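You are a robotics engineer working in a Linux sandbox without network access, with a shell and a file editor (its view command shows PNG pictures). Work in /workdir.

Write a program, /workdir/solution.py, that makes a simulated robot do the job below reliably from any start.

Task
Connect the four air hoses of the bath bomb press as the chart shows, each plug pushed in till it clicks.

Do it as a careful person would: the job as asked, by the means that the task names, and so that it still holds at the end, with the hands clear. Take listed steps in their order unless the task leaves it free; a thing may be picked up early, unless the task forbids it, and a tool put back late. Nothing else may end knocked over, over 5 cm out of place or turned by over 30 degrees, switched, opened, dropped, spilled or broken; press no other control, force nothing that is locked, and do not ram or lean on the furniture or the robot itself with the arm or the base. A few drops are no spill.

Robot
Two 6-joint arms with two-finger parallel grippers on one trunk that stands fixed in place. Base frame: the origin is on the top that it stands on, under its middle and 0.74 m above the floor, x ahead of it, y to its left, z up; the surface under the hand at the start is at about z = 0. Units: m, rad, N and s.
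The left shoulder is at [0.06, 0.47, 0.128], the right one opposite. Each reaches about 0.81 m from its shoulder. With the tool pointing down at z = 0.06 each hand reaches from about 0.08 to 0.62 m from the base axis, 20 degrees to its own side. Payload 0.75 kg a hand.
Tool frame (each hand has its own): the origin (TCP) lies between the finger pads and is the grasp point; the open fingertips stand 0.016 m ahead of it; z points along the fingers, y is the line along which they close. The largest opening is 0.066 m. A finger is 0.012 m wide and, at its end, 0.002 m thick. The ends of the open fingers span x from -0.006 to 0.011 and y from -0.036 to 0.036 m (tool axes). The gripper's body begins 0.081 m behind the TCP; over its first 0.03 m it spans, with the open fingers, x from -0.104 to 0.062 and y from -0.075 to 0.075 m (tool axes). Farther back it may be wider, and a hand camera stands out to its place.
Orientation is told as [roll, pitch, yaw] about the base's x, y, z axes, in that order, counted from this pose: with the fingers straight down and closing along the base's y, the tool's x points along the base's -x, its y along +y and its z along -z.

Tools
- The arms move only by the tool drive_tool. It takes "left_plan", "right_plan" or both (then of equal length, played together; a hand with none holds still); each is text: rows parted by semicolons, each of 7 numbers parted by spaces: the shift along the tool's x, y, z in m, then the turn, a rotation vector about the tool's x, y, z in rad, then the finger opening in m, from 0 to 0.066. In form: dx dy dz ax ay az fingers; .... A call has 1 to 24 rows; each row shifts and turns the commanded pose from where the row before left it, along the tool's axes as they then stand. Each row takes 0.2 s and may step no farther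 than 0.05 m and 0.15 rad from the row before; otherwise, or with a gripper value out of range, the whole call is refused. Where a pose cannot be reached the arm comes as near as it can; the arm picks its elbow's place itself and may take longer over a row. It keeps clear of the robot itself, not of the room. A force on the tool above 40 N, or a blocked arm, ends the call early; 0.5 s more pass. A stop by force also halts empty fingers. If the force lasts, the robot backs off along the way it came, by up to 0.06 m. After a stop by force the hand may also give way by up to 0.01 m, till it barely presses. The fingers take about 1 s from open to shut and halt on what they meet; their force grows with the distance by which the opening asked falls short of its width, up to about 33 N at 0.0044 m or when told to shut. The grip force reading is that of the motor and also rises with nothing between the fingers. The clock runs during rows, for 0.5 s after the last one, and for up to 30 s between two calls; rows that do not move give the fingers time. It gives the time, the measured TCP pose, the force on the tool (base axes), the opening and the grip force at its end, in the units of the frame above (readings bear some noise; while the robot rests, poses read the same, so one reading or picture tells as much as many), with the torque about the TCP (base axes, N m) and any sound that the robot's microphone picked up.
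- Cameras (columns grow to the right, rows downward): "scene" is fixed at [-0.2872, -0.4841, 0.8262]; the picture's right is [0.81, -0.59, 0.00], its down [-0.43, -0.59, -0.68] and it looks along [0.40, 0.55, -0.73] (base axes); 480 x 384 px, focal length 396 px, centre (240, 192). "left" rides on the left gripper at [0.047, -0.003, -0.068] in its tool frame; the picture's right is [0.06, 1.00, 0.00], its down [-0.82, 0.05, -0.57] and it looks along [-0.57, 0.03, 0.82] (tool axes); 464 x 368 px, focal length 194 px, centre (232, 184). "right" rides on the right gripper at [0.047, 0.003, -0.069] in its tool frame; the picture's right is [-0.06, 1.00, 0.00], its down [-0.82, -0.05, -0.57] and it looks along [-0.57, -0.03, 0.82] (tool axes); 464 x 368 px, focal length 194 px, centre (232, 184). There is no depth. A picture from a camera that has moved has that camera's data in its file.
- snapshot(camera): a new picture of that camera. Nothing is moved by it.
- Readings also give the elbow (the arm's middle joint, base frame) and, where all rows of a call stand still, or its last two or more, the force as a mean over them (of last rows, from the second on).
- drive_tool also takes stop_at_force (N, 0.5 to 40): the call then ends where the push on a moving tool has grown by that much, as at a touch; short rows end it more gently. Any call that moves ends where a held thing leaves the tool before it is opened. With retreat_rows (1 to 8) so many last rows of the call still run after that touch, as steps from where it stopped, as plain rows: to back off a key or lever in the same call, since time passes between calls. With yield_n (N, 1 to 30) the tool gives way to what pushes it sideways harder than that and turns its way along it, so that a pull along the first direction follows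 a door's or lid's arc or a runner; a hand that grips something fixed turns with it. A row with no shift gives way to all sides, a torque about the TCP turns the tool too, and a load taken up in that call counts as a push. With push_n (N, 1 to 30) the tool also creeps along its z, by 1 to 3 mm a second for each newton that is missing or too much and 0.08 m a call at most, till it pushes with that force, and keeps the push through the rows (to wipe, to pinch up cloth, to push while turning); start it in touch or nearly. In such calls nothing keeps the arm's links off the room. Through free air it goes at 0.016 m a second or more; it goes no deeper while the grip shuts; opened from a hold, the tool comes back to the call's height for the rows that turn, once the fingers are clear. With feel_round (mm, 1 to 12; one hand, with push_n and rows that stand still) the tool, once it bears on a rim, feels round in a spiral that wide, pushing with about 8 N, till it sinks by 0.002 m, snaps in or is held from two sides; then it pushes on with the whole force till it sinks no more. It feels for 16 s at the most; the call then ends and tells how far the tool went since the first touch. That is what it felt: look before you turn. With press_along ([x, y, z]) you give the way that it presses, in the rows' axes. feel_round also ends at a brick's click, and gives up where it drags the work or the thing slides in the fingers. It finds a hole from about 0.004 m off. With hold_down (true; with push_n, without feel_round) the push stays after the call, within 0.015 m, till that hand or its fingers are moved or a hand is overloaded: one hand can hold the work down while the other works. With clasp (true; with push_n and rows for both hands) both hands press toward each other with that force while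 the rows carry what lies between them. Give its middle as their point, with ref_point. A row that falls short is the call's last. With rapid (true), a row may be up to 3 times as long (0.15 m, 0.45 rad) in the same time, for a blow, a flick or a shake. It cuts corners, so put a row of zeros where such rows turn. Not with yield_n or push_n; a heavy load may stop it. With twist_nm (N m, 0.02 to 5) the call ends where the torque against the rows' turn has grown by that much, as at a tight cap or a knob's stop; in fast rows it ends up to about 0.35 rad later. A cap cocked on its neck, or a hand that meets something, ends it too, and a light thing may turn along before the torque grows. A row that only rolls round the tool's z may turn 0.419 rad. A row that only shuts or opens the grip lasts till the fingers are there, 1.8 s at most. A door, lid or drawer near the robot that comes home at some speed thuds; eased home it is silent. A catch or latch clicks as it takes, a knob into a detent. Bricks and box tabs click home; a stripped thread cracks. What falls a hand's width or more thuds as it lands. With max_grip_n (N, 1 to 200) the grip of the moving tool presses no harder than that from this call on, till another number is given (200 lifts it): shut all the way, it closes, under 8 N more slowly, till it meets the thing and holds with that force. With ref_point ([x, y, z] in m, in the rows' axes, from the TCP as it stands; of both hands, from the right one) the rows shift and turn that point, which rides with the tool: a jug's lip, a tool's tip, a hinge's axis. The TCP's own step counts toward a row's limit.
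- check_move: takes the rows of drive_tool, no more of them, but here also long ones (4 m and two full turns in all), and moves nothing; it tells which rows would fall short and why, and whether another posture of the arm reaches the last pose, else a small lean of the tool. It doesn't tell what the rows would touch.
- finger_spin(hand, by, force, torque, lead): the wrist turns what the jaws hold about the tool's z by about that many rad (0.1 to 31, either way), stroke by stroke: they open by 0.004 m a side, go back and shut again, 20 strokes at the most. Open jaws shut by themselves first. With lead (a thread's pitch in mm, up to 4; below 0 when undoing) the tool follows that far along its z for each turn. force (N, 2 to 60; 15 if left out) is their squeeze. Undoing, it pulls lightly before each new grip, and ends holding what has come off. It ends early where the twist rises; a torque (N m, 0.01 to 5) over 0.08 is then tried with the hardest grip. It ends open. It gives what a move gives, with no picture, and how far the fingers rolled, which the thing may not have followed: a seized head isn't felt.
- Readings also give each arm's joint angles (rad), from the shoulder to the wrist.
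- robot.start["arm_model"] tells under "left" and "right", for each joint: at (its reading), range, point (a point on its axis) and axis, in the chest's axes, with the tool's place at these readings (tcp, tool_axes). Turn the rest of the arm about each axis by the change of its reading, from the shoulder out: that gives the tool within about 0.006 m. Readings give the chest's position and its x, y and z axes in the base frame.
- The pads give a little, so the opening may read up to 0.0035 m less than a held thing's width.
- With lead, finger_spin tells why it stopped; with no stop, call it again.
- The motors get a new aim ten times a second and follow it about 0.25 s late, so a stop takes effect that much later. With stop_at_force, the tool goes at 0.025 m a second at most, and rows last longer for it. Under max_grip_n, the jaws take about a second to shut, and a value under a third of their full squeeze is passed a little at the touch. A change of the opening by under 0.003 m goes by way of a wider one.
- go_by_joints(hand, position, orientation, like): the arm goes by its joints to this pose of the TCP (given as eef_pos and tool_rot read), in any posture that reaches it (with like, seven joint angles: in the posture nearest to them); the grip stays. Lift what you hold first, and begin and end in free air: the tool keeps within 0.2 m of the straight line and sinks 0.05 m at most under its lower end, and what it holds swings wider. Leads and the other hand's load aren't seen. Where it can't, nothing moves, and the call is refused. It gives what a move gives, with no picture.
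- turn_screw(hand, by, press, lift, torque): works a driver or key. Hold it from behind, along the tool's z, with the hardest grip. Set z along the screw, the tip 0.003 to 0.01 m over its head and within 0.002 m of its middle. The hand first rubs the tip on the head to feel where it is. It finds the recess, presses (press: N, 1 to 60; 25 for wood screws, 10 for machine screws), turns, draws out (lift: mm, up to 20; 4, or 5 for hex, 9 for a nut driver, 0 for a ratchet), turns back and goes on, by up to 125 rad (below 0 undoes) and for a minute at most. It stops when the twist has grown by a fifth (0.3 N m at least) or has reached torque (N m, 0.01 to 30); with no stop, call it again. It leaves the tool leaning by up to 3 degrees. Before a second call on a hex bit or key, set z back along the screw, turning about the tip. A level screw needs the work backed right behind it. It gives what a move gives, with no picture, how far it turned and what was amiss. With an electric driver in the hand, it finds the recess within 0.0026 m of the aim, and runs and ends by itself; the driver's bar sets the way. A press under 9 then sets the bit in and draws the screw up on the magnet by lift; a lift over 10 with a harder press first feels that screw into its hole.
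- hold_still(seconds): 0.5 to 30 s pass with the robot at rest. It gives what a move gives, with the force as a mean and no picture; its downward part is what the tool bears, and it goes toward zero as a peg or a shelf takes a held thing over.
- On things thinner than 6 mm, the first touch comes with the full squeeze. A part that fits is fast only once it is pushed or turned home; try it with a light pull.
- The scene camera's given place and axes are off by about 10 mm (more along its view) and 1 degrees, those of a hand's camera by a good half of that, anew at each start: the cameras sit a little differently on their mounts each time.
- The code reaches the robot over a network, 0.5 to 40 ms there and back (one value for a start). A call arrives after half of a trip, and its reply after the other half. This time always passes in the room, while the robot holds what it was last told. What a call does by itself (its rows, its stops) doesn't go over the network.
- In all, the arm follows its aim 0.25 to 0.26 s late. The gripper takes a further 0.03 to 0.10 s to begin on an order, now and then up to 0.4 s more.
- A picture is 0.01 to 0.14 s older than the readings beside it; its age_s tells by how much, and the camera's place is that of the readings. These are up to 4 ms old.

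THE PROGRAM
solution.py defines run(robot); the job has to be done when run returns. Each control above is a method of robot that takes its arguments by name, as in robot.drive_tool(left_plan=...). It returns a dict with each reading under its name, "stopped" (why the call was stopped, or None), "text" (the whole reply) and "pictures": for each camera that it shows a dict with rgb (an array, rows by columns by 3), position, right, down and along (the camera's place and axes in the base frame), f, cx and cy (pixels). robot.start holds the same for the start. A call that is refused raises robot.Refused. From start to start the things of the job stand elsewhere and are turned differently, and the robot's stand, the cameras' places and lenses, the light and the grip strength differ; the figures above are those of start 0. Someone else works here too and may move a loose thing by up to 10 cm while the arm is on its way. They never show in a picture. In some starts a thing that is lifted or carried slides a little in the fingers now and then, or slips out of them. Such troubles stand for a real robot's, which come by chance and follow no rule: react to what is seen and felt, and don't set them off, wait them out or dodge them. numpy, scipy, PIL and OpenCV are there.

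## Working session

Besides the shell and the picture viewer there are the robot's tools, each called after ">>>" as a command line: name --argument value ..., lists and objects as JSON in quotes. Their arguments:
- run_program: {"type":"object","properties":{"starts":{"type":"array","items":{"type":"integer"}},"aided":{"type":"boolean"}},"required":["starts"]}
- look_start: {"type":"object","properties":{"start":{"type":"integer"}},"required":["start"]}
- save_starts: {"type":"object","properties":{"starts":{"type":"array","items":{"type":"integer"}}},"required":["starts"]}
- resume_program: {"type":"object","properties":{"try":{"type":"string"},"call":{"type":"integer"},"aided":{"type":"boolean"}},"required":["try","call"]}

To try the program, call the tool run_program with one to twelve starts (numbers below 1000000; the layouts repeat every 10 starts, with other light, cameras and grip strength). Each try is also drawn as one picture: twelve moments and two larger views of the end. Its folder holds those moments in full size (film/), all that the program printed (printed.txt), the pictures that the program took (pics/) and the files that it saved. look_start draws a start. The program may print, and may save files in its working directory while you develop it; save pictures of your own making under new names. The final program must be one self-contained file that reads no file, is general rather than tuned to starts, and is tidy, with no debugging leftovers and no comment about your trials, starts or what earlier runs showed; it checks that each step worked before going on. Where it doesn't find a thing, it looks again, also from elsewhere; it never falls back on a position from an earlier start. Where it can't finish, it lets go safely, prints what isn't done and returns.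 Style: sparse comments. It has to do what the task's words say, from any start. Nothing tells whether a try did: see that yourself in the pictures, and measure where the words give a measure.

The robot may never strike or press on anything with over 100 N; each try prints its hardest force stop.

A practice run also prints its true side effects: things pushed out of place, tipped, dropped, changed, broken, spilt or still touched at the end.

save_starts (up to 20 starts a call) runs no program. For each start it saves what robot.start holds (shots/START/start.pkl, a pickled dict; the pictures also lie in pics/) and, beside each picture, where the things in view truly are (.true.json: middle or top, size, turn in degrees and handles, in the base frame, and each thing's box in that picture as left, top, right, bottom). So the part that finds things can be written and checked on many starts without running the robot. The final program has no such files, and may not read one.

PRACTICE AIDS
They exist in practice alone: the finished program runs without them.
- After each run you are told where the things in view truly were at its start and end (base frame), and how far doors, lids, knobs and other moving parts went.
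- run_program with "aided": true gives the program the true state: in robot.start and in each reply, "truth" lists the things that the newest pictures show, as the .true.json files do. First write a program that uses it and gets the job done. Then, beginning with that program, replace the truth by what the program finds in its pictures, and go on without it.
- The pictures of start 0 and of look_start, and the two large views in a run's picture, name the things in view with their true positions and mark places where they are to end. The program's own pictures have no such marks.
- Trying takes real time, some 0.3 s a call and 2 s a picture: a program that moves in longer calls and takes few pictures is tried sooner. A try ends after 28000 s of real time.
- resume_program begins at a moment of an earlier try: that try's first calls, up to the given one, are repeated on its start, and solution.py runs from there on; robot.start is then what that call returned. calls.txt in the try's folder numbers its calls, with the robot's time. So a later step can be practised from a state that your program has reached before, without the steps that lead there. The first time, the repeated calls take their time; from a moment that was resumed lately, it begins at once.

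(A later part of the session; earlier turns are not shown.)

```bash
cd /workdir; cat src/e_job.py
```

```text
def gripper_points():
    """Points on the half-open gripper's hull, in the tool frame."""
    edges = [((0.009, 0.019, 0.016), (0.026, 0.038, -0.05)), ((-0.001, 0.019, 0.016), (-0.026, 0.038, -0.05)),
             ((0.025, 0, -0.079), (0.025, 0.075, -0.079)), ((-0.022, 0, -0.079), (-0.022, 0.075, -0.079)),
             ((-0.104, 0.022, -0.098), (-0.117, 0.022, -0.12)), ((0.055, 0.012, -0.062), (0.062, 0.02, -0.09))]
    points = np.vstack([np.linspace(a, b, 7) for a, b in edges])
    return np.vstack([points, points * [1, -1, 1]])


GRIPPER = gripper_points()
PRESS_BOXES = (((-0.0025, -0.265, -1), (1, 0.265, 0.077)), ((0.04, -0.265, -1), (1, 0.265, 0.14)),
               ((0.05, -0.265, -1), (1, -0.115, 0.295)), ((0.15, -1, -1), (1, 1, 1)))
TILTS, PICK_OPENING = (25, 32), 0.030
LYING_SPREAD = (0.004, 0.004, 0.0015, 0.06, 0.15)
TRAVEL_Z, PEEL_ZS = 0.10, (0.21, 0.18)
ARM_BASE_R, POST_R = 0.15, 0.07

# Poses of the left hand for the first pictures (x, y, z, yaw, tilt); the right hand mirrors them.
PRESS_VIEWS = ((0.17, 0.2, 0.2, -15, 35), (0.2, 0.22, 0.1, -20, 35), (0.19, 0.13, 0.13, -15, 45),
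               (0.2, 0.1, 0.1, 25, 30), (0.2, 0.02, 0.13, -20, 35))
TABLE_VIEWS = ((0.14, 0, 0.14, 0, -10), (0.14, 0.18, 0.17, 0, -10))

Take = namedtuple("Take", "cost arm item skew tilt by_hose")


def grasp_pose(item, tilt):
    """The tool's pose round a lying plug or hose, the fingertips just off the table."""
    pose = tool_pose(item[:3, 3], np.arctan2(item[1, 0], item[0, 0]) / DEG, tilt)
    depth = (0.0054 - 0.0057 * np.sin(tilt * DEG)) / np.cos(tilt * DEG)
    return pose @ frame(at=[-0.0035, 0, depth - 0.0165])


def take_pose(take):
    return shifted(grasp_pose(swung(take.item, take.skew), take.tilt), [0, 0, 0.0025 * take.by_hose])


def between_jaws(held):
    """A plug's pose in the tool frame once the jaws have centred it and turned it square."""
    x = unit(held[:3, 0] * [1, 0, 1])
    y = np.array([0, -np.sign(x[0]), 0])
    return frame(np.c_[x, y, np.cross(x, y)], held[:3, 3] * [1, 0, 1])


def holds_plug(arm):
    return 0.0115 < arm.gap < 0.0158


class Job:
    def __init__(self, robot):
        self.arms = [Arm(robot, hand) for hand in HANDS]
        self.press = None
        self.seated = set()
        self.lying = {colour: [] for colour in CHART}
        self.agenda, self.tried, self.snags = [], [], []
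        self.searches = 0

    def free_ports(self, colour):
        return [k for k in CHART[colour] if k not in self.seated]

    def connected(self, but):
        return [colour for colour in CHART if colour != but and self.seated & set(CHART[colour])]

    def port_pose(self, port, held, depth):
        """The tool's pose with the held plug's tip this deep in the port."""
        return self.press @ frame(at=PORTS[port] + [depth - TIP, 0, 0]) @ inverse(held)

    # Moving about

    def clear(self, arm, path):
        """Whether the gripper keeps off the press and the seated plugs all along the path."""
        if self.press is None:
            return True
        boxes = PRESS_BOXES + tuple((PORTS[k] - [0.045, 0.01, 0.01], PORTS[k] + 0.01) for k in self.seated)
        points = np.vstack([place(inverse(self.press) @ arm.true_pose(q), GRIPPER) for q in path])
        return not any(((points > low) & (points < high)).all(1).any() for low, high in boxes)

    def can_stand(self, arm, pose):
        """The arm's joint angles at this pose, or None if it is out of reach or has no room there."""
        if np.hypot(*pose[:2, 3]) < POST_R or np.hypot(*(pose[:3, 3] - arm.chain.points[0])[:2]) < ARM_BASE_R:
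            return None
        q = arm.posture(pose)
        return q if arm.within_limits(q, 0.11) and self.clear(arm, [q]) else None

    def way_over(self, start, goal, height):
        """Poses that lead up from start, round the robot's post and down to goal."""
        up, over = (shifted(pose, [0, 0, max(height - pose[2, 3], 0)]) for pose in (start, goal))
        line = np.linspace(up[:3, 3], over[:3, 3], 9)[1:-1]
        nearest = line[np.hypot(*line[:, :2].T).argmin()]
        via = []
        if np.hypot(*nearest[:2]) < min(0.14, np.hypot(*up[:2, 3]), np.hypot(*over[:2, 3])) - 0.01:
            via = [frame(up[:3, :3], [0.16, *nearest[1:]])]
        poses = [start, up, *via, over, goal]
        return [b for a, b in zip(poses, poses[1:]) if np.abs(a - b).max() > 1e-6] or [goal]

    def feasible(self, arm, *stops, height=TRAVEL_Z):
        poses = [p for a, b in zip((arm.tool(),) + stops, stops) for p in self.way_over(a, b, height)]
        path = arm.route(poses)
        if not path or not self.clear(arm, path):
            return False
        self.make_room(arm)
        return arm.clears_itself(path)

    def can_take(self, take, *then):
        """Whether the arm can make this grasp, with some room to spare from the robot's body, and go on."""
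        grasp = take_pose(take)
        post, base = -grasp[:2, 3], take.arm.chain.points[0, :2] - grasp[:2, 3]
        inward = unit(post if np.hypot(*post) < np.hypot(*base) else base)
        return (self.can_stand(take.arm, grasp) is not None
                and self.feasible(take.arm, shifted(grasp, [*0.008 * inward, -0.007]))
                and self.feasible(take.arm, grasp, *then))

    def shift(self, arm, *poses):
        path = arm.route(poses, roughly=True)
        if path is None:
            raise Stuck("out of reach")
        arm.follow(path)

    def travel(self, arm, goal, height=TRAVEL_Z):
        self.shift(arm, *self.way_over(arm.tool(), goal, height))

    def park(self, arm):
        here, home = arm.tool(), tool_pose([0.2, 0.37 * arm.side, 0.27], 0, 0)
        if distance(here, home) > 0.03:
            up = shifted(here, [0, 0, max(TRAVEL_Z - here[2, 3], 0)])
            via = frame(here[:3, :3], [np.clip(here[0, 3], 0.14, 0.2), here[1, 3], max(here[2, 3], 0.15)])
            via[1, 3] += 0.03 * arm.side * (arm.side * here[1, 3] < 0)
            arm.follow(arm.route([up, via, home], roughly=True) or [arm.posture(home)])
        arm.wary = False

    def make_room(self, arm):
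        self.park(self.arms[arm is self.arms[0]])

    # Looking

    def survey(self, higher):
        """Calibrates cameras and joints on the press, and notes where the plugs lie."""
        shots, of_table = [], []
        for arm in self.arms:
            arm.opening = OPEN
            self.park(arm)
        for arm in self.arms:
            own = []
            self.make_room(arm)
            for x, y, z, yaw, tilt in PRESS_VIEWS + TABLE_VIEWS:
                self.shift(arm, tool_pose([x, y * arm.side, z + higher], yaw * arm.side, tilt))
                own.append(arm.look())
            mount = fit_mount(own, arm.mount)
            if mount is None:
                raise Stuck("the fingers were not seen")
            arm.mount = mount
            for shot in own:
                shot.hide_fingers()
            shots += own
            of_table += own[len(PRESS_VIEWS):]
        matches = [match_nuts(shot) for shot in shots]
        if not any(matches):
            raise Stuck("the press was not seen")
        guess = press_frame(*np.median([match[2] for match in matches if match], axis=0))
        self.press = calibrate(self.arms, shots, matches, guess)
        for shot, colour in itertools.product(of_table, CHART):
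            self.note_plugs(shot, colour)

    def loose_plugs(self, shot, colour, near=None, bridge=0):
        back, eye = inverse(self.press), shot.camera()[:3, 3]
        seated = [place(self.press, PORTS[k] - [BARREL_END, 0, 0]) for k in CHART[colour] if k in self.seated]

        def where(middles):
            local = place(back, middles)
            good = local[:, 0] < np.where(np.abs(local[:, 1]) > 0.265, 0.09, -0.004)
            for spot in seated:
                good &= np.linalg.norm(np.cross(unit(middles - eye), spot - eye), axis=1) > 0.014
            return good if near is None else good & (np.linalg.norm(middles - near, axis=1) < 0.02)

        return [Sighting(score, pose, shot) for score, pose in spot_plugs(shot, colour, where, bridge)]

    def note_plugs(self, shot, colour, bridge=0):
        """Adds the plugs in a picture to those known, keeping the likeliest."""
        def trust(plug):
            return plug.score - 0.08 * sum(distance(take.item, plug.pose) < 0.015 for take in self.tried)

        kept = []
        for plug in sorted(self.lying[colour] + self.loose_plugs(shot, colour, bridge=bridge), key=trust, reverse=True):
            if plug.score > 0.5 and all(distance(plug.pose, other.pose) > 0.013 for other in kept):
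                kept.append(plug)
        self.lying[colour] = kept[:len(self.free_ports(colour))]

    def look_down(self, x, y, tilt=-5):
        """A picture of the table round this place, by whichever hand gets there more easily, or None."""
        for back in (0, 0.03, -0.03):
            goal = tool_pose([x - back, y, 0.14 + abs(back)], 0, tilt)
            for arm in sorted(self.arms, key=lambda a: np.linalg.norm(a.tool()[:2, 3] - [x, y]) - a.side * y):
                if arm.side * y > -0.04 and self.feasible(arm, goal):
                    arm.opening = OPEN
                    self.travel(arm, goal)
                    return arm.look()
        return None

    def find(self, colour):
        """Looks down at the table, first where the colour was last seen, till its loose plugs show."""
        hints = [plug.pose[:3, 3] for plug in self.lying[colour]]
        x, y, _ = np.mean(hints or place(self.press, PORTS[self.free_ports(colour)] - [0.12, 0, 0]), axis=0)
        y += (0, 0.07, -0.07)[self.searches % 3]
        self.searches += 1
        self.lying[colour], shots = [], []
        views = [(a, b, tilt) for a, tilt in ((0.19, -5), (0.14, -22)) for b in np.arange(-0.3, 0.31, 0.15)]
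        views.sort(key=lambda view: np.hypot(view[0] + 0.004 * view[2] - x, view[1] - y))
        views.insert(0, (np.clip(x + 0.01, 0.13, 0.19), np.clip(y, -0.3, 0.3), -5 if x > 0.085 else -18))
        for count, view in enumerate(views):
            shot = self.look_down(*view)
            if shot:
                shots.append(shot)
                self.note_plugs(shot, colour)
            sure = [plug for plug in self.lying[colour] if plug.score > (SURE if count < 3 else 0.7)]
            if len(sure) == len(self.free_ports(colour)):
                break
        for shot in () if sure else shots:
            self.note_plugs(shot, colour, bridge=10)
        return [plug if plug.score > SURE else right_way_round(plug, colour) for plug in self.lying[colour]]

    def find_again(self, shot, colour, known):
        """The pose of a known plug in a closer picture, or None if it no longer lies there."""
        def share(pose):
            return fit_plug([(shot, shot.camera())], colour, pose, LYING_SPREAD)[1]

        for bridge in (0, 10):
            seen = [plug.pose for plug in self.loose_plugs(shot, colour, known[:3, 3], bridge)]
            seen += [swung(pose, 180) for pose in seen
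                     if pose[:3, 0] @ known[:3, 0] < -0.85 and share(swung(pose, 180)) > share(pose)]
            seen = [pose for pose in seen if pose[:3, 0] @ known[:3, 0] > 0.85]
            if seen:
                return min(seen, key=lambda pose: distance(pose, known))
        return None

    def see_hose(self, colour, plug):
        """The pieces of a plug's hose; takes another look if much of it does not show."""
        pieces = trace_hose([plug.shot], colour, plug.pose)
        if len(pieces) < 18:
            x, y, _ = place(pieces[-1].pose if pieces else plug.pose, [-0.04, 0, 0])
            shot = self.look_down(np.clip(x + 0.03, 0.13, self.press[0, 3] - 0.06), np.clip(y, -0.3, 0.3))
            pieces = max(pieces, trace_hose([plug.shot, shot or plug.shot], colour, plug.pose), key=len)
        return pieces

    def see_held(self, arm, shot, colour, held):
        """The held plug's pose in the tool frame, from a picture."""
        if not holds_plug(arm):
            raise Stuck("the plug has left the fingers")
        pose, share = fit_plug([(shot, arm.mount)], colour, held, [0.002, 0.0004, 0.0015, 0.1, 0.02], in_hand=True)
        if share >= 0.8:
            return pose
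        for slide, sink, tip in itertools.product((-0.007, 0, 0.007), (-0.003, 0.003), (-0.25, 0, 0.25)):
            other, better = fit_plug([(shot, arm.mount)], colour, held, [0.006, 0.0004, 0.003, 0.2, 0.02],
                                     start=held @ nudge([slide, 0, sink, 0, tip, 0]), in_hand=True)
            if better > share + 0.05:
                pose, share = other, better
        return pose

    def see_port(self, shot, port):
        """How far one port's nut lies from where it is expected, or None if it does not show."""
        camera = inverse(self.press) @ shot.camera()
        x = np.zeros(3)
        for reach in (6, 3, 2):
            index, seen, normals, facing = press_edges(shot, shifted(camera, -x), reach)
            own = EDGE_PORT[index] == port
            edges = index[own], seen[own], normals[own], facing
            if own.sum() < 6:
                return None
            x = robust_fit(lambda v: edge_misses(shot, shifted(camera, -v), edges) / 0.5,
                           x, [0.001, 0.003, 0.002], scale=reach)
        return self.press[:3, :3] @ x

    # Choosing

    def way_is_crossed(self, colour, plugs, pieces):
        """Whether a loose hose lies across these plugs' way to their ports."""
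        mouths = place(self.press, PORTS[self.free_ports(colour)] * [1, 1, 0] + [-0.04, 0, HOSE_R])
        ways = np.vstack([np.linspace(plug.pose[:3, 3], mouth, 80) for plug in plugs for mouth in mouths])
        loose = [other for other in CHART if other not in (colour, *self.connected(colour))]
        return any(lain_on(shot, np.eye(4), ways, loose) for shot in {sighting.shot for sighting in plugs + pieces})

    def pinned(self, colour, plug, pieces, twin):
        """Index of the last piece of hose that a connected hose pins down on the plug's way to a port, or None."""
        others, back = self.connected(colour), inverse(self.press)
        farthest = np.argmax([0] + [distance(piece.pose, plug.pose) for piece in pieces])
        span = [(back @ plug.pose)[1, 3], *PORTS[self.free_ports(colour), 1]]
        under = []
        for k, (_, piece, shot) in enumerate(pieces[:farthest]):
            # Where both strands cross a hose together, the upper one hides whether the lower one passes under it.
            doubled = any(distance(piece, other.pose) < 0.01 for other in twin)
            if lain_on(shot, piece, HOSE_AND_SIDES if doubled else HOSE_TOP, others):
                under += [k] * bool(k < 2 or min(span) < (back @ piece)[1, 3] < max(span))
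        snagged = any(distance(plug.pose, snag) < 0.03 for snag in self.snags)
        if snagged or lain_on(plug.shot, plug.pose, PLUG_TOP, others):
            under.append(0)
        return max(under, default=None)

    def grudge(self, arm, item, skew):
< truncated lines 299-437 >
...s it down with the tool at end, so that the plug lands as given."""
        if self.pick(colour, take) is not None:
            if take.by_hose:
                # The hose gets slack so that it comes off the fingers, which stay above any lying plug.
                slack = 0.04 * unit((take.item - end)[:3, 3] * [1, 1, 0])
                self.travel(take.arm, frame(end[:3, :3], [*end[:2, 3], TRAVEL_Z]))
                self.travel(take.arm, shifted(end, slack + [0, 0, 0.016]))
            else:
                self.set_down(take.arm, end)
            self.lying[colour] = [Sighting(0, lands, None)]
        self.let_go(take.arm)

    def lay_aside(self, colour, plugs):
        """Moves a plug that can't go straight to a port to where it can; False if there is no way."""
        ports = place(self.press, PORTS[self.free_ports(colour)])
        shot = self.look_down(0.15, np.clip((ports[:, 1].mean() + plugs[0].pose[1, 3]) / 2, -0.25, 0.25))
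        takes = [(take, plug.pose) for plug in plugs for take in self.all_takes(colour, plug)]
        takes.sort(key=lambda pair: pair[0].cost)
        for take, plug in itertools.islice((pair for pair in takes if self.can_take(pair[0])), 8):
            arm, grasp = take.arm, take_pose(take)
            hold = inverse(axis_frame([*plug[:2, 3], BARREL_R], plug[:3, 0] * [1, 1, 0])) @ grasp
            hold = hold if take.by_hose else inverse(between_jaws(inverse(grasp) @ plug))
            spots = (spot for spot in self.free_spots(colour, shot or plugs[0].shot, plug)
                     if self.can_stand(arm, spot @ hold) is not None and any(self.routes_to_port(colour, spot, [0])))
            for spot in itertools.islice(spots, 4):
                if self.feasible(arm, grasp, spot @ hold):
                    self.move(colour, take, spot @ hold, spot)
                    return True
        return False

    def drags(self, colour, pieces, pin):
        """Ways to draw a plug past its pin and the crossings beyond: (cost, take, the tool's last pose, the plug's)."""
        shots, others = {piece.shot for piece in pieces}, self.connected(colour)
        anchors = place(self.press, PORTS[[k for k in CHART[colour] if k in self.seated]])
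        crossings = [k for k, (_, piece, shot) in enumerate(pieces) if lain_on(shot, piece, HOSE_AND_SIDES, others)]
        for take in self.hose_takes(colour, pieces[pin:]):
            index = [piece.pose is take.item for piece in pieces].index(True)
            pivot = pieces[max([pin] + [k for k in crossings if k < index - 2])].pose[:3, 3]
            length, out = 0.034 + 0.01 * index, take.item[:3, 3] - pivot
            for angle, past in itertools.product((0, -25, 25, -50, 50), (0.08, 0.05)):
                end = pivot + turn([0, 0, angle * DEG]) @ unit(out) * (length + past)
                slack = (np.linalg.norm(anchors - end, axis=1) < HOSE_LENGTH[colour] - length).all()
                if slack and end[0] > 0.08 and np.linalg.norm(out) > 0.028:
                    line = np.linspace(take.item[:3, 3], end, 50)
                    cost = take.cost + abs(angle) / 40 - 30 * past - 10 * np.linalg.norm(out)
                    cost -= 4 * take.arm.side * end[1]
                    cost += 2.5 * any(lain_on(shot, np.eye(4), line, others) for shot in shots)
                    lands = frame(at=pivot + past * unit(end - pivot))
                    yield cost, take, shifted(take_pose(take), end - line[0]), lands

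    def draw_out(self, colour, pieces, pin):
        """Drags a plug by its hose from under the connected hoses, or just elsewhere; False if there is no way."""
        drags = sorted(self.drags(colour, pieces, pin) if pieces else (), key=lambda drag: drag[0])
        drags = ((take, end, lands) for _, take, end, lands in drags
                 if all(self.can_stand(take.arm, pose) is not None for pose in (take_pose(take), end)))
        for take, end, lands in itertools.islice(drags, 30):
            if self.can_take(take, end):
                self.move(colour, take, end, lands)
                return True
        return False

    def draw_into_sight(self, colour):
        """Follows a hose from its seated plug to where it is lost, and pulls it out there; False if there is no way."""
        traces, views = [[]], ((0.09, 0), (0.06, 0.07), (0.06, -0.07))
        for port, (back, aside) in itertools.product(self.seated & set(CHART[colour]), views):
            tail = place(self.press, PORTS[port] + [[TAIL - BARREL_END, 0, 0], [TAIL - BARREL_END - 0.01, 0, 0]])
            shot = self.look_down(tail[0, 0] - back, tail[0, 1] + aside)
            if shot:
                eye = shot.camera()[:3, 3]
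                near, far = eye + (tail - eye) * (HOSE_R - eye[2]) / (tail[0, 2] - eye[2])
                traces.append(trace_hose([shot], colour, axis_frame(near, near - far) @ frame(at=[-TAIL, 0, 0]), 50))
        pieces = [piece._replace(pose=swung(piece.pose, 180)) for piece in max(traces, key=len)[:7:-1]]
        return self.draw_out(colour, pieces, 0)

    def line_up(self, arm, colour, port, held):
        """Looks at plug and port; gives the plug's pose in the tool frame and how far the port lies off."""
        for back, low in ((0.02, 0.002), (0.03, 0.012), (0.04, -0.01)):
            arm.creep(shifted(self.port_pose(port, held, -back), [0, 0, -low]), 2, 0.002)
            shot = arm.look()
            held, error = self.see_held(arm, shot, colour, held), self.see_port(shot, port)
            if error is not None:
                return held, error
        raise Stuck("the port was not seen")

    def tipped_clear(self, arm, port, held):
        """The held plug's pose, leant a little about its tip if the gripper would else touch the press."""
        for lean in (0, 4, 8):
            leant = held @ nudge([TIP, 0, 0, 0, lean * DEG, 0]) @ frame(at=[-TIP, 0, 0])
            q = arm.joints_for(self.port_pose(port, leant, HOME_DEPTH), arm.q)
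            if q is not None and self.clear(arm, [q]):
                return leant
        raise Stuck("the plug sits badly in the fingers")

    def insert(self, arm, colour, port, held):
        """Lines the held plug up with the port and pushes it home; True once it has clicked."""
        for aside in (0, 0.0015, -0.0015):
            held, error = self.line_up(arm, colour, port, held)
            mouth = shifted(self.port_pose(port, self.tipped_clear(arm, port, held), 0), error + [0, 0, aside])
            arm.creep(shifted(mouth, -0.011 * self.press[:3, 0]))
            arm.creep(shifted(mouth, -0.003 * self.press[:3, 0]), 5, 0.0013)
            if self.push_home(arm, mouth):
                return True
            self.back_out(arm, port, held)
        return False

    def back_out(self, arm, port, held):
        for depth in (-0.004, -0.03):
            arm.creep(self.port_pose(port, held, depth), 2, 0.006)

    def push_home(self, arm, mouth):
        """Raises the push step by step, keeping the hand on the port's axis, till the click."""
        axis, clicks = self.press[:3, 0], arm.clicks
        with suppress(Stuck):
            arm.creep(shifted(mouth, 0.002 * axis))
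            push, last = 0, (arm.tool()[:3, 3] - mouth[:3, 3]) @ axis
            while arm.clicks == clicks and push < 36 and -arm.force @ axis < 33:
                miss = difference(mouth, arm.tool())
                depth = -miss[:3] @ axis
                if push >= 9 and depth < 0.0025 or depth > 0.018 or not holds_plug(arm):
                    break
                miss[:3] += axis * (2 * depth - last)
                # Near the limit of the joints' give there is room for one more step only, so it is a larger one.
                more = 2.25 if np.abs(arm.aim - arm.q).max() < 0.108 else 5.5
                arm.bear(miss * [1, 1, 1, 0.7, 0.7, 0.7], more * axis)
                push, last = push + more, depth
        arm.send([arm.q])
        return arm.clicks > clicks and self.holds_fast(arm)

    def holds_fast(self, arm):
        """Tries a plug with a light pull, and presses it back home."""
        axis, home = self.press[:3, 0], arm.tool()
        arm.bear(np.zeros(6), -9 * axis)
        fast = (home[:3, 3] - arm.tool()[:3, 3]) @ axis < 0.006
        if fast:
            with suppress(Stuck):
                arm.bear(difference(home, arm.tool()), 23 * axis)
        arm.send([arm.q])
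        return fast

    def deliver(self, colour, arm, port, held, rest, heights=()):
        """Plugs in what the hand holds; if that fails, lays it down with the tool at the pose rest."""
        try:
            front = self.port_pose(port, held, -0.04)
            self.travel(arm, front, next((z for z in heights if self.feasible(arm, front, height=z)), TRAVEL_Z))
            if self.insert(arm, colour, port, held):
                self.seated.add(port)
                print(f"{colour} plug clicked into {PORT_NAMES[port]}")
        except Stuck as trouble:
            print(f"{colour} plug for {PORT_NAMES[port]}: {trouble}")
            self.snags += [rest] * isinstance(trouble, Caught)
        if port not in self.seated and holds_plug(arm):
            if distance(arm.tool(), self.port_pose(port, held, 0)) < 0.02:
                self.back_out(arm, port, held)
            self.set_down(arm, rest)
        self.let_go(arm)

    def check_port(self, colour, port):
        """Looks whether the port holds its plug; one that is not home is drawn out and plugged in anew."""
        seat = self.press @ frame(at=PORTS[port] - [BARREL_END, 0, 0])
        shot = self.look_down(seat[0, 3] - 0.11, seat[1, 3])
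        if shot is None:
            return
        barrel = place(seat, list(itertools.product((-0.004, 0, 0.004, 0.008), (-0.004, 0, 0.004), [0.003])))
        covered = sum(shot.values(shot.hoses[other], barrel, 0).mean() for other in self.connected(colour))
        if shot.values(paint_share(shot, colour), barrel, 1).mean() < max(0.65 * (1 - covered), 0.3):
            return self.seated.discard(port)
        plug, _ = max((fit_plug([(shot, shot.camera())], colour, seat, [0.005, 0.0015, 0.001, 0.03, 0.03],
                                start=seat @ frame(at=[-out, 0, 0])) for out in (0, 0.006)), key=lambda fit: fit[1])
        if port in self.seated and distance(plug, seat) < 0.005:
            return
        self.seated.discard(port)
        grasp, arm = grasp_pose(plug, TILTS[1]), self.arms[int(seat[1, 3] < 0)]
        if self.feasible(arm, grasp):
            arm.opening = PICK_OPENING
            self.travel(arm, shifted(grasp, [0, 0, 0.02]))
            arm.creep(grasp, 3, 0.0015)
            held = between_jaws(inverse(arm.tool()) @ plug)
            arm.grip(SHUT)
            self.back_out(arm, port, held)
            self.deliver(colour, arm, port, held, shifted(grasp, [-0.09, 0, BARREL_R - PORTS[port, 2]]))

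    def connect(self, colour):
        """One attempt at one plug of this colour."""
        plugs = self.find(colour)
        if not plugs:
            if self.draw_into_sight(colour):
                return
            self.agenda = [other for other in self.agenda if other != colour]
            raise Stuck("no loose plug was seen")
        hoses = [self.see_hose(colour, plug) for plug in plugs]
        # Lifted high, a loose hose comes off its neighbours instead of sliding under them.
        heights = PEEL_ZS if len(plugs) == 2 and self.way_is_crossed(colour, plugs, sum(hoses, [])) else ()
        twins = hoses[::-1] if len(hoses) == 2 else [[]]
        pins = [self.pinned(colour, *each) for each in zip(plugs, hoses, twins)]
        buried = [(hose, pin) for hose, pin in zip(hoses, pins) if pin is not None]
        if self.searches % 5 and any(self.draw_out(colour, hose, pin) for hose, pin in buried):
            return
        choice = self.choose(colour, plugs, pins, 5.5)
        if choice is None and (self.lay_aside(colour, plugs) or any(self.draw_out(colour, hose, 0) for hose in hoses)):
            return
        choice = choice or self.choose(colour, plugs, pins, np.inf)
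        if choice is None:
            if self.draw_into_sight(colour):
                return
            raise Stuck("no plug is within reach")
        take, port = choice
        held = self.pick(colour, take)
        if held is None:
            return self.let_go(take.arm)
        self.attempt(self.deliver, colour, take.arm, port, held, take_pose(take), heights)
        take.arm.mishap |= port not in self.seated
        if port in self.seated:
            self.lying[colour], self.searches = [plug for plug in plugs if plug.pose is not take.item], 0

    def attempt(self, step, *arguments):
        """Runs a step; if it gets stuck, says why and frees the hands."""
        try:
            step(*arguments)
        except (Stuck, ValueError) as trouble:
            print(*arguments[:1], "stuck:", trouble)
            for arm in self.arms:
                arm.mishap |= isinstance(trouble, Caught)
                with suppress(Stuck):
                    low = frame(arm.tool()[:3, :3], [*arm.tool()[:2, 3], 0.025])
                    if arm.opening == SHUT and arm.gap > 0.0005 and (inverse(self.press) @ low)[0, 3] < -0.05:
                        self.shift(arm, low)
                with suppress(Stuck):
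                    if arm.opening == SHUT or arm.tool()[2, 3] < TRAVEL_Z - 0.02:
                        self.let_go(arm)

    def check_press(self):
        places = place(self.press, [[-0.13, y, 0] for y in (0.16, 0.05, -0.05, -0.16)])
        self.press = follow_press([shot for x, y, _ in places if (shot := self.look_down(x, y))], self.press)

    def look_over(self):
        """Makes sure of the press's place and of what each port holds."""
        self.attempt(self.check_press)
        for port, colour in sorted((port, colour) for colour in CHART for port in CHART[colour]):
            self.attempt(self.check_port, colour, port)
        for arm in self.arms:
            arm.mishap = False

    def work(self):
        """Connects hose after hose, looks all ports over, and goes back to what is missing."""
        for _ in range(3):
            self.agenda = [colour for colour in CHART for _ in range(12)]
            while self.agenda:
                colour = self.agenda.pop(0)
                if self.free_ports(colour):
                    self.attempt(self.connect, colour)
                if any(arm.mishap for arm in self.arms):
                    self.look_over()
            self.look_over()
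            if len(self.seated) == len(PORTS):
                return


def run(robot):
    job = Job(robot)
    for higher in (0, 0.04):
        if job.press is None:
            job.attempt(lambda: job.survey(higher))
    if job.press is not None:
        job.work()
    for arm in job.arms:
        job.attempt(lambda: job.park(arm))
    missing = [f"{colour} plug in {PORT_NAMES[port]}" for colour in CHART for port in job.free_ports(colour)]
    print("Not done: " + ", ".join(missing) if missing else "All four hoses are connected.")
```

```bash
cd /workdir; sed -n 296,440p src/e_job.py
```

```text
        return max(under, default=None)

    def grudge(self, arm, item, skew):
        """Cost of trying again what has been tried at this place."""
        return sum(1.5 + (t.arm is arm) + (t.skew == skew) for t in self.tried if distance(t.item, item) < 0.015)

    def routes_to_port(self, colour, plug, skews):
        """Ways to take a plug lying like this straight to a port: (take, port, seat)."""
        for arm, skew, tilt in itertools.product(self.arms, skews, TILTS):
            grasp = grasp_pose(swung(plug, skew), tilt)
            q0 = self.can_stand(arm, grasp)
            for port in self.free_ports(colour) if q0 is not None else ():
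                seat = self.port_pose(port, between_jaws(inverse(grasp) @ plug), HOME_DEPTH)
                q1 = self.can_stand(arm, seat)
                if q1 is not None:
                    out = seat[:2, 3] - arm.chain.points[0, :2]
                    reach, lever = np.linalg.norm(out), abs(out[1])
                    cost = (skew / 20) ** 2 + 0.8 * abs(q1[5] - q0[5]) + 4 * reach + 30 * max(lever - 0.46, 0)
                    cost += 0.8 * (tilt != TILTS[PORT_NAMES[port].startswith("ram")])
                    yield Take(cost, arm, plug, skew, tilt, False), port, seat

    def choose(self, colour, plugs, pins, patience):
        """The best (take, port) that can be carried out with no more trouble than this, or None."""
        each = [list(self.routes_to_port(colour, plug.pose, (0, -10, 10, -20, 20, -30, 30))) for plug in plugs]
        ranked = []
        for k, plug in enumerate(plugs):
            for take, port, seat in each[k]:
                trouble = 8 * finger_room(plug.shot, plug.pose, BARREL_R, take.skew)[0]
                trouble += self.grudge(take.arm, plug.pose, take.skew)
                cost = take.cost + trouble + 6 * (pins[k] is not None)
                if len(plugs) == 2:
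                    on_left = place(inverse(plug.pose), plugs[1 - k].pose[:3, 3])[1] < 0
                    cost += 2.5 * on_left + 2.5 * (on_left != (port == CHART[colour][0]))
                    cost += 4 * all(other[1] == port for other in each[1 - k])
                if trouble < patience:
                    ranked.append((cost, take, port, seat))
        for _, take, port, seat in sorted(ranked, key=lambda option: option[0]):
            if self.can_take(take, shifted(seat, -0.05 * self.press[:3, 0])):
                return take, port
        return None

    def hose_takes(self, colour, pieces):
        """Ways to get hold of these pieces of hose, away from any other hose that lies on them."""
        others = [other for other in CHART if other != colour]
        crossed = [piece.pose for piece in pieces if lain_on(piece.shot, piece.pose, HOSE_TOP, others)]
        for _, item, shot in pieces:
            cost = 8 * finger_room(shot, item, HOSE_R, 0)[0] + 4 * any(distance(item, c) < 0.025 for c in crossed)
            for arm, flip, tilt in itertools.product(self.arms, (0, 180), (0, 20)):
                yield Take(cost + tilt / 40 + self.grudge(arm, item, flip), arm, item, flip, tilt, True)

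    def all_takes(self, colour, plug):
        """Every way to get hold of a plug, by its barrel or by its hose."""
        for skew in (0, -15, 15, -30, 30):
            cost = 8 * finger_room(plug.shot, plug.pose, BARREL_R, skew)[0] + (skew / 20) ** 2
            for arm, flip, tilt in itertools.product(self.arms, (0, 180), (25, 5)):
                extra = flip / 180 + (25 - tilt) / 20 + self.grudge(arm, plug.pose, skew + flip)
                yield Take(cost + extra, arm, plug.pose, skew + flip, tilt, False)
        for take in self.hose_takes(colour, trace_hose([plug.shot], colour, plug.pose)):
            if distance(take.item, plug.pose) > 0.038:
                yield take._replace(cost=take.cost + 1 + 25 * distance(take.item, plug.pose))

    def free_spots(self, colour, shot, plug):
        """Clear places on the table for this plug, near its port, best first."""
        patch = np.array(list(itertools.product(np.arange(-0.028, 0.029, 0.004), np.arange(-0.02, 0.021, 0.004), [0])))
        ports, spots = place(self.press, PORTS[self.free_ports(colour)]), []
        for x, y, yaw in itertools.product(np.arange(-0.22, -0.07, 0.035), np.arange(-0.36, 0.33, 0.04),
                                           range(-180, 180, 30)):
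            spot = swung(self.press @ frame(at=[x, y, BARREL_R]), yaw)
            cost = 20 * shot.values(shot.clutter, place(spot, patch), 0.15).mean() + abs(yaw) / 150
            cost += 3 * np.linalg.norm(ports - spot[:3, 3], axis=1).min() + 10 * distance(spot, plug)
            cost += np.linalg.norm(difference(spot, plug)[3:])
            roomy = min(np.linalg.norm(spot[:2, 3] - arm.chain.points[0, :2]) for arm in self.arms) > ARM_BASE_R + 0.04
            if roomy and spot[0, 3] > 0.09 and np.hypot(*spot[:2, 3]) > 0.145 and distance(spot, plug) > 0.05:
                spots.append((cost, spot))
        return [spot for _, spot in sorted(spots, key=lambda s: s[0])]

    # Handling

    def pick_plug(self, colour, take):
        """Takes a plug from the table; gives its pose in the tool frame, or None."""
        arm = take.arm
        shot = arm.look()
        guess = self.find_again(shot, colour, take.item)
        if guess is None:
            return None
        views = [(shot, shot.camera())]
        plug, share = fit_plug(views, colour, guess, LYING_SPREAD)
        skew = (take.skew + difference(take.item, plug)[5] / DEG).round()
        _, middle, opening = finger_room(shot, plug, BARREL_R, skew)
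        for height in (0.022, 0.008):
            if share < 0.4:
                return None
            arm.creep(shifted(grasp_pose(plug @ middle, take.tilt), [0, 0, height]), 2 + (opening < 0.027), 0.002)
            shot = arm.look()
            views.append((shot, shot.camera()))
            plug, share = fit_plug(views, colour, guess, LYING_SPREAD, start=plug)
            if abs(opening - arm.opening) > 0.003:
                arm.grip(opening)
        if not arm.creep(grasp_pose(plug @ middle, take.tilt), 2, 0.004):
            return None
        held = between_jaws(inverse(arm.tool()) @ plug)
        arm.grip(SHUT)
        return held if holds_plug(arm) else None

    def pick_hose(self, colour, take):
        """Takes a hose that lies on the table or a little above it; gives its pose in the tool frame, or None."""
        arm, piece = take.arm, take.item
        for aside in (0.024, 0.009):
            shot = arm.look()
            score, piece, _ = settle_on_hose(shot, paint_share(shot, colour), piece, aside)
            grasp = take_pose(take._replace(item=piece))
            if score < 0.5 or self.can_stand(arm, grasp) is None:
                return None
            arm.creep(shifted(grasp, [0, 0, 0.04]), 2, 0.002)
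        _, middle, opening = finger_room(shot, piece, HOSE_R, take.skew)
        grasp = take_pose(take._replace(item=piece @ middle, skew=0))
        arm.grip(opening)
        arm.creep(shifted(grasp, [0, 0, 0.016]), 3, 0.0015)
        arm.touch_down(grasp)
        held = inverse(arm.tool()) @ piece
        arm.grip(SHUT)
        return held if 0.0005 < arm.gap < 0.004 else None

    def pick(self, colour, take):
        self.tried.append(take)
        take.arm.opening = PICK_OPENING
        self.travel(take.arm, shifted(take_pose(take), [0, 0, 0.05]))
        take.arm.wary = take.by_hose
        return (self.pick_hose if take.by_hose else self.pick_plug)(colour, take)

    def set_down(self, arm, pose):
        self.travel(arm, shifted(pose, [0, 0, 0.015]))
        arm.creep(shifted(pose, [0, 0, 0.003]))

    def let_go(self, arm):
        if arm.opening == SHUT:
            arm.grip(0.026)
        back = shifted(arm.tool(), [0, 0, 0.015]) @ frame(at=[0, 0, -0.04])
        self.shift(arm, back if arm.route([back], roughly=True) else shifted(arm.tool(), [0, 0, 0.035]))

    def move(self, colour, take, end, lands):
        """Picks up a plug or its hose and lays it down with the tool at end, so that the plug lands as given."""
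        if self.pick(colour, take) is not None:
            if take.by_hose:
                # The hose gets slack so that it comes off the fingers, which stay above any lying plug.
```

```bash
cd /workdir; ls runs/041_start566795 | head; ls runs/041_start566795/pics | wc -l; ls runs/041_start566795/film; sort runs/041_start566795/printed.txt | uniq -c | sort -rn | head -20; wc -l runs/041_start566795/calls.txt; cat dev/mk.sh; cat dev/resume_hook.py; ls dev
```

```text
calls.txt
film
film.png
pics
printed.txt
solution.py
660
00_0s.png
01_56s.png
02_105s.png
03_168s.png
04_262s.png
05_406s.png
06_623s.png
07_767s.png
08_945s.png
09_1169s.png
10_1439s.png
11_1744s.png
     30 blue stuck: no plug is within reach
      1 yellow plug clicked into valve P
      1 yellow plug clicked into regulator OUT
      1 red plug clicked into valve A
      1 red plug clicked into ram DOWN
      1 blue plug clicked into valve B
      1 black plug clicked into regulator IN
      1 black plug clicked into compressor OUT
      1 Not done: blue plug in ram UP
1588 runs/041_start566795/calls.txt
cd /workdir; cat src/*.py dev/hooks.py > solution.py; python3 -m pyflakes solution.py 2>/dev/null; python3 -c "import ast;ast.parse(open(\"solution.py\").read())"
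import sys,pickle,numpy as np
run=sys.argv[1];SH=pickle.load(open(f'/workdir/runs/{run}/shots.pkl','rb'))
out={}
for h in('left','right'):
    D=[d for d in SH if d['hand']==h and d['P'] is not None][:25]
    out[h]=([d['q'].tolist() for d in D],[d['tool'].tolist() for d in D],D[0]['mount'].tolist())
print('KNOWN=',out);print('KNOWN_P=',SH[-1]['P'].tolist())
print('''
def _survey(s,higher):
    for a in s.arms:
        qs,ts,m=KNOWN[a.hand];a.mount=np.array(m)
        def f(v):
            a.offsets=v.copy();return np.concatenate([difference(a.true_pose(np.array(q)),np.array(t)) for q,t in zip(qs,ts)])*1e4
        a.offsets=robust_fit(f,np.zeros(12),[1]*12,steps=8,scale=1e4);log('fit',np.abs(f(a.offsets)).max());a.opening=OPEN
    s.press=np.array(KNOWN_P);s.seated.update(range(8));s.look_over()
Job.survey=_survey
''')
a.png
b.png
brief.sh
common.py
cover.py
cover2.py
cover3.py
dark.py
ends.py
exp.py
exp1.py
exp_hook.py
fake.py
fingers.py
fit1.pkl
fit1.py
fit2.pkl
fit2.py
flip.py
follow.py
fr.py
geo.py
haul.py
hooks.py
k.py
layouts.json
lib0.py
load.py
lr.py
mk.sh
mont.py
mount.py
mount2.py
pickshots.py
push.py
resume_hook.py
seg.sh
show.py
story.py
sum.py
t.py
top.py
tr.py
x1.py
x2.py
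x3.py
x4.py
x5.py
x6.py
```

```bash
cd /workdir; cat src/a_base.py src/d_arm.py
```

```text
"""Connects the four air hoses of the bath bomb press, guided by the hand cameras.

The arms are first calibrated on the press. Each plug is then found, freed if other hoses pin it,
picked up, lined up with its port, pushed till it clicks and tugged. Last, all ports are looked over.
"""
import itertools
from collections import namedtuple
from contextlib import suppress
from functools import cached_property

import cv2
import numpy as np
from scipy.ndimage import map_coordinates
from scipy.spatial.transform import Rotation

DEG = np.pi / 180
HANDS = ("left", "right")

# Press frame: origin on the table under the port faces, x into the faces, y to the left.
PORT_NAMES = ("compressor OUT", "regulator IN", "regulator OUT", "valve P", "valve A", "valve B",
              "ram UP", "ram DOWN")
PORTS = np.array([[0, y, 0.0455] for y in (0.225, 0.135, 0.085, 0.005, -0.040, -0.085, -0.165, -0.220)])
BLOCKS = ((0.256, 0.194), (0.159, 0.061), (0.029, -0.109), (-0.141, -0.244))
BLOCK_FOOT, NUT_R = 0.0155, 0.008
CHART = {"black": (0, 1), "yellow": (2, 3), "red": (4, 7), "blue": (5, 6)}
HOSE_LENGTH = {"black": 0.36, "yellow": 0.36, "red": 0.5, "blue": 0.36}

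# Plug frame: origin in the middle of the barrel, x toward the tip.
BARREL_R, BARREL_END = 0.0074, 0.014
NIPPLE_R, TIP = 0.0035, 0.026
CONE_R, TAIL_R, TAIL = 0.0049, 0.0028, -0.024
HOSE_R, HOME_DEPTH = 0.003, TIP - BARREL_END
PLUG_TOP = np.array([[x, y * (abs(x) < 0.012), 0.005 if abs(x) < 0.012 else 0.001]
                     for x in np.arange(-0.03, 0.024, 0.0025) for y in (-0.0035, 0, 0.0035)])
HOSE_TOP = np.linspace([-0.005, 0, 0], [0.005, 0, 0], 6)
HOSE_AND_SIDES = np.vstack([HOSE_TOP + [0, y, 0] for y in (-0.007, 0, 0.007)])

# Outline of a shut finger as its hand's camera sees it, in the tool frame.
FINGER = np.array([[0.0161, 0.0177, -0.020], [0.0092, 0.0002, 0.0165],
                   [-0.0008, -0.0001, 0.0158], [-0.0176, 0.0046, -0.030]])
OPEN, SHUT = 0.066, 0

Sighting = namedtuple("Sighting", "score pose shot")
SURE = 0.82


def unit(v):
    v = np.asarray(v, float)
    return v / np.maximum(np.linalg.norm(v, axis=-1, keepdims=True), 1e-12)


def turn(vector):
    return cv2.Rodrigues(np.asarray(vector, float))[0]


def turn_vector(rot):
    return Rotation.from_matrix(rot).as_rotvec()


def frame(rot=None, at=(0, 0, 0)):
    m = np.eye(4)
    if rot is not None:
        m[:3, :3] = rot
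    m[:3, 3] = at
    return m


def nudge(six):
    return frame(turn(six[3:]), six[:3])


def inverse(m):
    return frame(m[:3, :3].T, -m[:3, :3].T @ m[:3, 3])


def place(m, points):
    return np.asarray(points, float) @ m[:3, :3].T + m[:3, 3]


def shifted(m, by):
    return frame(m[:3, :3], m[:3, 3] + by)


def swung(m, degrees):
    return m @ frame(turn([0, 0, degrees * DEG]))


def distance(a, b):
    return np.linalg.norm(a[:3, 3] - b[:3, 3])


def difference(a, b):
    return np.r_[a[:3, 3] - b[:3, 3], turn_vector(a[:3, :3] @ b[:3, :3].T)]


def squared_up(rot):
    u, _, v = np.linalg.svd(rot)
    return u @ v


def tool_rot(roll, pitch, yaw):
    return Rotation.from_euler("xyz", [roll, pitch, yaw]).as_matrix() * [-1, 1, -1]


def tool_pose(at, yaw, tilt):
    """Fingers down, then raised by tilt toward the heading yaw (degrees)."""
    return frame(tool_rot(0, -tilt * DEG, yaw * DEG), at)


def heading(pose):
    return np.arctan2(-pose[0, 1], pose[1, 1])


def wrapped(angle):
    return (angle + np.pi) % (2 * np.pi) - np.pi


def axis_frame(at, axis):
    x = unit(axis)
    y = unit(np.cross([1e-6, 0, 1], x))
    return frame(np.c_[x, y, np.cross(x, y)], at)


def robust_fit(residuals, x, spread, mean=0.0, steps=4, scale=1.0):
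    """Gauss-Newton with Cauchy weights and a Gaussian prior on x."""
    x, spread = np.array(x, float), np.asarray(spread, float)
    for _ in range(steps):
        r = residuals(x)
        jac = np.array([residuals(x + d) - r for d in np.eye(len(x)) * 1e-6]).T / 1e-6
        w = 1 / (1 + (r / scale) ** 2)
        x -= np.linalg.solve(jac.T @ (jac * w[:, None]) + np.diag(spread ** -2),
                             jac.T @ (w * r) + (x - mean) / spread ** 2)
    return x


class Chain:
    """Kinematics of one arm."""
    JOINTS = [0, 1, 3, 4, 5, 6]

    def __init__(self, start, hand):
        model, chest = start["arm_model"][hand], np.array(start["chest position"])
        self.at = np.array(model["at"])[self.JOINTS]
        self.points = np.array(model["point"])[self.JOINTS] + chest
        self.axes = unit(np.array(model["axis"])[self.JOINTS])
        self.limits = np.array(model["range"])[self.JOINTS]
        self.tool = frame(squared_up(np.array(model["tool_axes"]).T), model["tcp"] + chest)

    def links(self, q):
        rot, at, axes, points = np.eye(3), np.zeros(3), [], []
        for axis, point, angle in zip(self.axes, self.points, q - self.at):
            axes.append(rot @ axis)
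            points.append(rot @ point + at)
            rot = rot @ turn(axis * angle)
            at = points[-1] - rot @ point
        return frame(rot, at) @ self.tool, np.array(axes), np.array(points)

    def pose(self, q):
        return self.links(q)[0]

    def jacobian(self, q):
        pose, axes, points = self.links(q)
        return pose, np.vstack([np.cross(axes, pose[:3, 3] - points).T, axes.T])

    def solve(self, goal, q):
        """Joint angles near q that reach the goal, or None."""
        q = np.array(q, float)
        for _ in range(40):
            pose, jac = self.jacobian(q)
            miss = difference(goal, pose)
            if np.abs(miss).max() < 1e-5:
                return q
            step = np.linalg.solve(jac.T @ jac + 1e-5 * np.eye(6), jac.T @ miss)
            q += step * min(1, 0.4 / np.abs(step).max())
        return None


class Stuck(Exception):
    """A move could not be planned or did not get through."""


class Caught(Stuck):
    """A move met more force than a free hose gives."""


class Arm:
    """One arm: its calibration, and moves that allow for its soft, sticking joints."""
    STICTION = np.array([0.0058, 0.0095, 0.0085, 0.0035, 0.003, 0.005])
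    STIFFNESS = np.array([72.0, 140, 180, 65, 60, 30])
    TAUT = 8

    def __init__(self, robot, hand):
        self.robot, self.hand, self.side = robot, hand, 1 if hand == "left" else -1
        self.chain = Chain(robot.start, hand)
        self.offsets = np.zeros(12)
        self.clicks, self.mishap, self.wary = 0, False, False
        self.read(robot.start)
        picture = robot.start["pictures"].get(hand) or robot.snapshot(camera=hand)["pictures"][hand]
        axes = squared_up(np.c_[picture["right"], picture["down"], picture["along"]])
        self.mount = inverse(self.chain.pose(self.q)) @ frame(axes, picture["position"])
        self.aim, self.way, self.opening = self.q, np.zeros(6), min(self.gap, OPEN)

    def read(self, reply):
        told = frame(tool_rot(*reply[self.hand + "_tool_rot"]), reply[self.hand + "_eef_pos"])
        rough = np.array(reply[self.hand + "_joint angles"])[Chain.JOINTS]
        fine = self.chain.solve(told, rough)
        self.q = fine if fine is not None and np.abs(fine - rough).max() < 0.05 else rough
        self.gap = reply[self.hand + "_finger_gap"]
        self.force, self.torque = (np.array(reply[self.hand + key]) for key in ("_contact_force", "_wrist_torque"))
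        self.listen(reply)

    def listen(self, reply):
        heard = str(reply.get("heard"))
        self.clicks += "snap" in heard or "click" in heard
        self.mishap |= "pop" in heard

    def true_pose(self, q):
        return self.chain.pose(q + self.offsets[:6]) @ nudge(self.offsets[6:])

    def tool(self):
        return self.true_pose(self.q)

    def joints_for(self, pose, near):
        q = self.chain.solve(pose @ inverse(nudge(self.offsets[6:])), near + self.offsets[:6])
        return None if q is None else q - self.offsets[:6]

    def within_limits(self, q, margin):
        return q is not None and ((q > self.chain.limits[:, 0] + margin) & (q < self.chain.limits[:, 1] - margin)).all()

    def posture(self, pose):
        """Joint angles of the elbow-up posture at this pose, whatever their limits, or None."""
        out = pose[:3, 3] - 0.2 * pose[:3, 2] - self.chain.points[0]
        swing = np.arctan2(-self.side * out[1], out[0])
        q = self.joints_for(pose, np.array([swing, 0.2, 1.6, 0, 1.4, swing + self.side * heading(pose)]))
        return None if q is None or q[4] < 0.2 else np.r_[q[:5], wrapped(q[5])]

    def look(self):
        reply = self.robot.snapshot(camera=self.hand)
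        self.listen(reply)
        return Shot(self, reply["pictures"][self.hand], self.q, self.gap)

    def rows(self, aims):
        poses = [self.chain.pose(q) for q in [self.aim, *aims]]
        steps = [inverse(a) @ b for a, b in zip(poses, poses[1:])]
        return {self.hand + "_plan": "; ".join(
            " ".join(f"{v:.6f}" for v in (*s[:3, 3], *turn_vector(s[:3, :3]), self.opening)) for s in steps)}

    def send(self, aims, **guard):
        """Plays rows through these joint angles, and one at rest."""
        rows, last = [], self.aim
        for q in aims:
            move = difference(self.chain.pose(q), self.chain.pose(last))
            count = int(max(np.linalg.norm(move[:3]) / 0.044, np.linalg.norm(move[3:]) / 0.135)) + 1
            rows += [last + (q - last) * (k + 1) / count for k in range(count)]
            last = q
        rows.append(last)
        for first in range(0, len(rows), 24):
            try:
                reply = self.robot.drive_tool(**self.rows(rows[first:first + 24]), **guard)
            except self.robot.Refused as refusal:
                raise Stuck(str(refusal)) from None
            self.read(reply)
            self.aim = rows[first:first + 24][-1]
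            if reply["stopped"]:
                self.aim = self.q
                raise (Stuck if "left the tool" in reply["stopped"] else Caught)(reply["stopped"])

    def route(self, poses, roughly=False):
        """Joint angles along straight lines through the poses; None if they leave the arm's reach."""
        q, path, start = self.q, [], self.tool()
        for pose in poses:
            end = self.posture(pose)
            if end is None:
                return None
            spin = self.side * (end[5] - q[5] - end[0] + q[0])
            spin += wrapped(heading(pose) - heading(start) - spin)
            lean = turn_vector(turn([0, 0, -spin]) @ pose[:3, :3] @ start[:3, :3].T)
            move = pose[:3, 3] - start[:3, 3]
            count = int(max(np.linalg.norm(move) / 0.03, np.hypot(spin, np.linalg.norm(lean)) / 0.12)) + 1
            for share in np.arange(1, count + 1) / count:
                rot = turn([0, 0, spin * share]) @ turn(lean * share) @ start[:3, :3]
                q = self.joints_for(frame(rot, start[:3, 3] + move * share), q)
                if roughly and q is not None:
                    q = np.clip(q, *(self.chain.limits + [0.03, -0.03]).T)
                if not self.within_limits(q, 0.02):
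                    return None
                path.append(q)
            start = pose
        return path

    def clears_itself(self, path):
        some = [path[k] for k in np.unique(np.linspace(0, len(path) - 1, 24).round().astype(int))]
        try:
            return not self.robot.check_move(**self.rows(some)).get(self.hand + " hand would fall short")
        except self.robot.Refused:
            return False

    def friction(self, q):
        """What each joint's friction can add to the force reading in this posture, as columns."""
        return np.linalg.pinv(self.chain.jacobian(q)[1].T)[:3] * self.STICTION * self.STIFFNESS

    def pull(self):
        """The part of the force reading that friction can't account for."""
        return np.linalg.norm(self.force) - np.abs(unit(self.force) @ self.friction(self.q)).sum()

    def haul(self, path):
        """Goes along a path slowly and step by step, backing off if a hose comes taut."""
        friction = max(np.linalg.norm(np.abs(self.friction(q)).sum(1)) for q in [self.q, *path])
        passed, limit = [self.q], np.clip(2 * friction - 8, 18, 40)
        try:
            for q in path:
                self.send([q], stop_at_force=float(limit))
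                if self.pull() > self.TAUT:
                    raise Caught("a hose came taut")
                passed.append(q)
        except Caught:
            self.send(passed[:-4:-1])
            raise

    def follow(self, path):
        before = self.q
        (self.haul if self.opening == SHUT or self.wary else self.send)(path)
        late = path[-1] - (path[-3] if len(path) > 2 else before)
        self.take_stock(np.where(np.abs(late) > 0.012, np.sign(late), 0))
        if np.linalg.norm(difference(self.tool(), self.true_pose(path[-1])) * [1, 1, 1, 0.2, 0.2, 0.2]) > 0.028:
            raise Stuck("the arm fell short")

    def take_stock(self, moved):
        """Corrects the record of the command: a joint that has moved trails it by its stiction."""
        lag = np.clip(self.aim - self.q, -2 * self.STICTION, 2 * self.STICTION)
        self.aim = self.q + np.where(moved, (lag + moved * self.STICTION) / 2, lag)
        self.way = np.where(moved, moved, self.way)

    def creep(self, pose, tries=1, within=0.0007):
        """Short, exact steps, each joint aimed beyond its goal by as much as it sticks; True once there."""
        for _ in range(tries):
            goal, before = self.joints_for(pose, self.q), self.q
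            if not self.within_limits(goal, 0):
                raise Stuck("out of reach")
            way = np.sign(goal - before)
            lead = way * self.STICTION * np.where(way == self.way, 1, 0.75)
            aim = goal + lead
            aim = np.where(way * (aim - self.aim) > 0, aim, self.aim + goal - before)
            aim = np.where(np.abs(goal - before) > 0.001, aim, self.aim)
            self.send([(self.aim + aim) / 2, aim, aim])
            self.take_stock(np.where(np.abs(self.q - before) > 0.003, np.sign(self.q - before), 0))
            if distance(self.tool(), pose) < within:
                return True
        return False

    def bear(self, move, force):
        """Shifts the command by a small move, and by the give of the joints under more force."""
        jac = self.chain.jacobian(self.q + self.offsets[:6])[1]
        self.send([self.aim + np.linalg.solve(jac, move) + jac[:3].T @ force / self.STIFFNESS])

    def touch_down(self, pose):
        self.creep(pose, 2, 0.002)
        self.bear(np.zeros(6), np.array([0, 0, -4.0]))

    def grip(self, opening):
        self.opening = opening
        self.send([self.aim] * 2)
```

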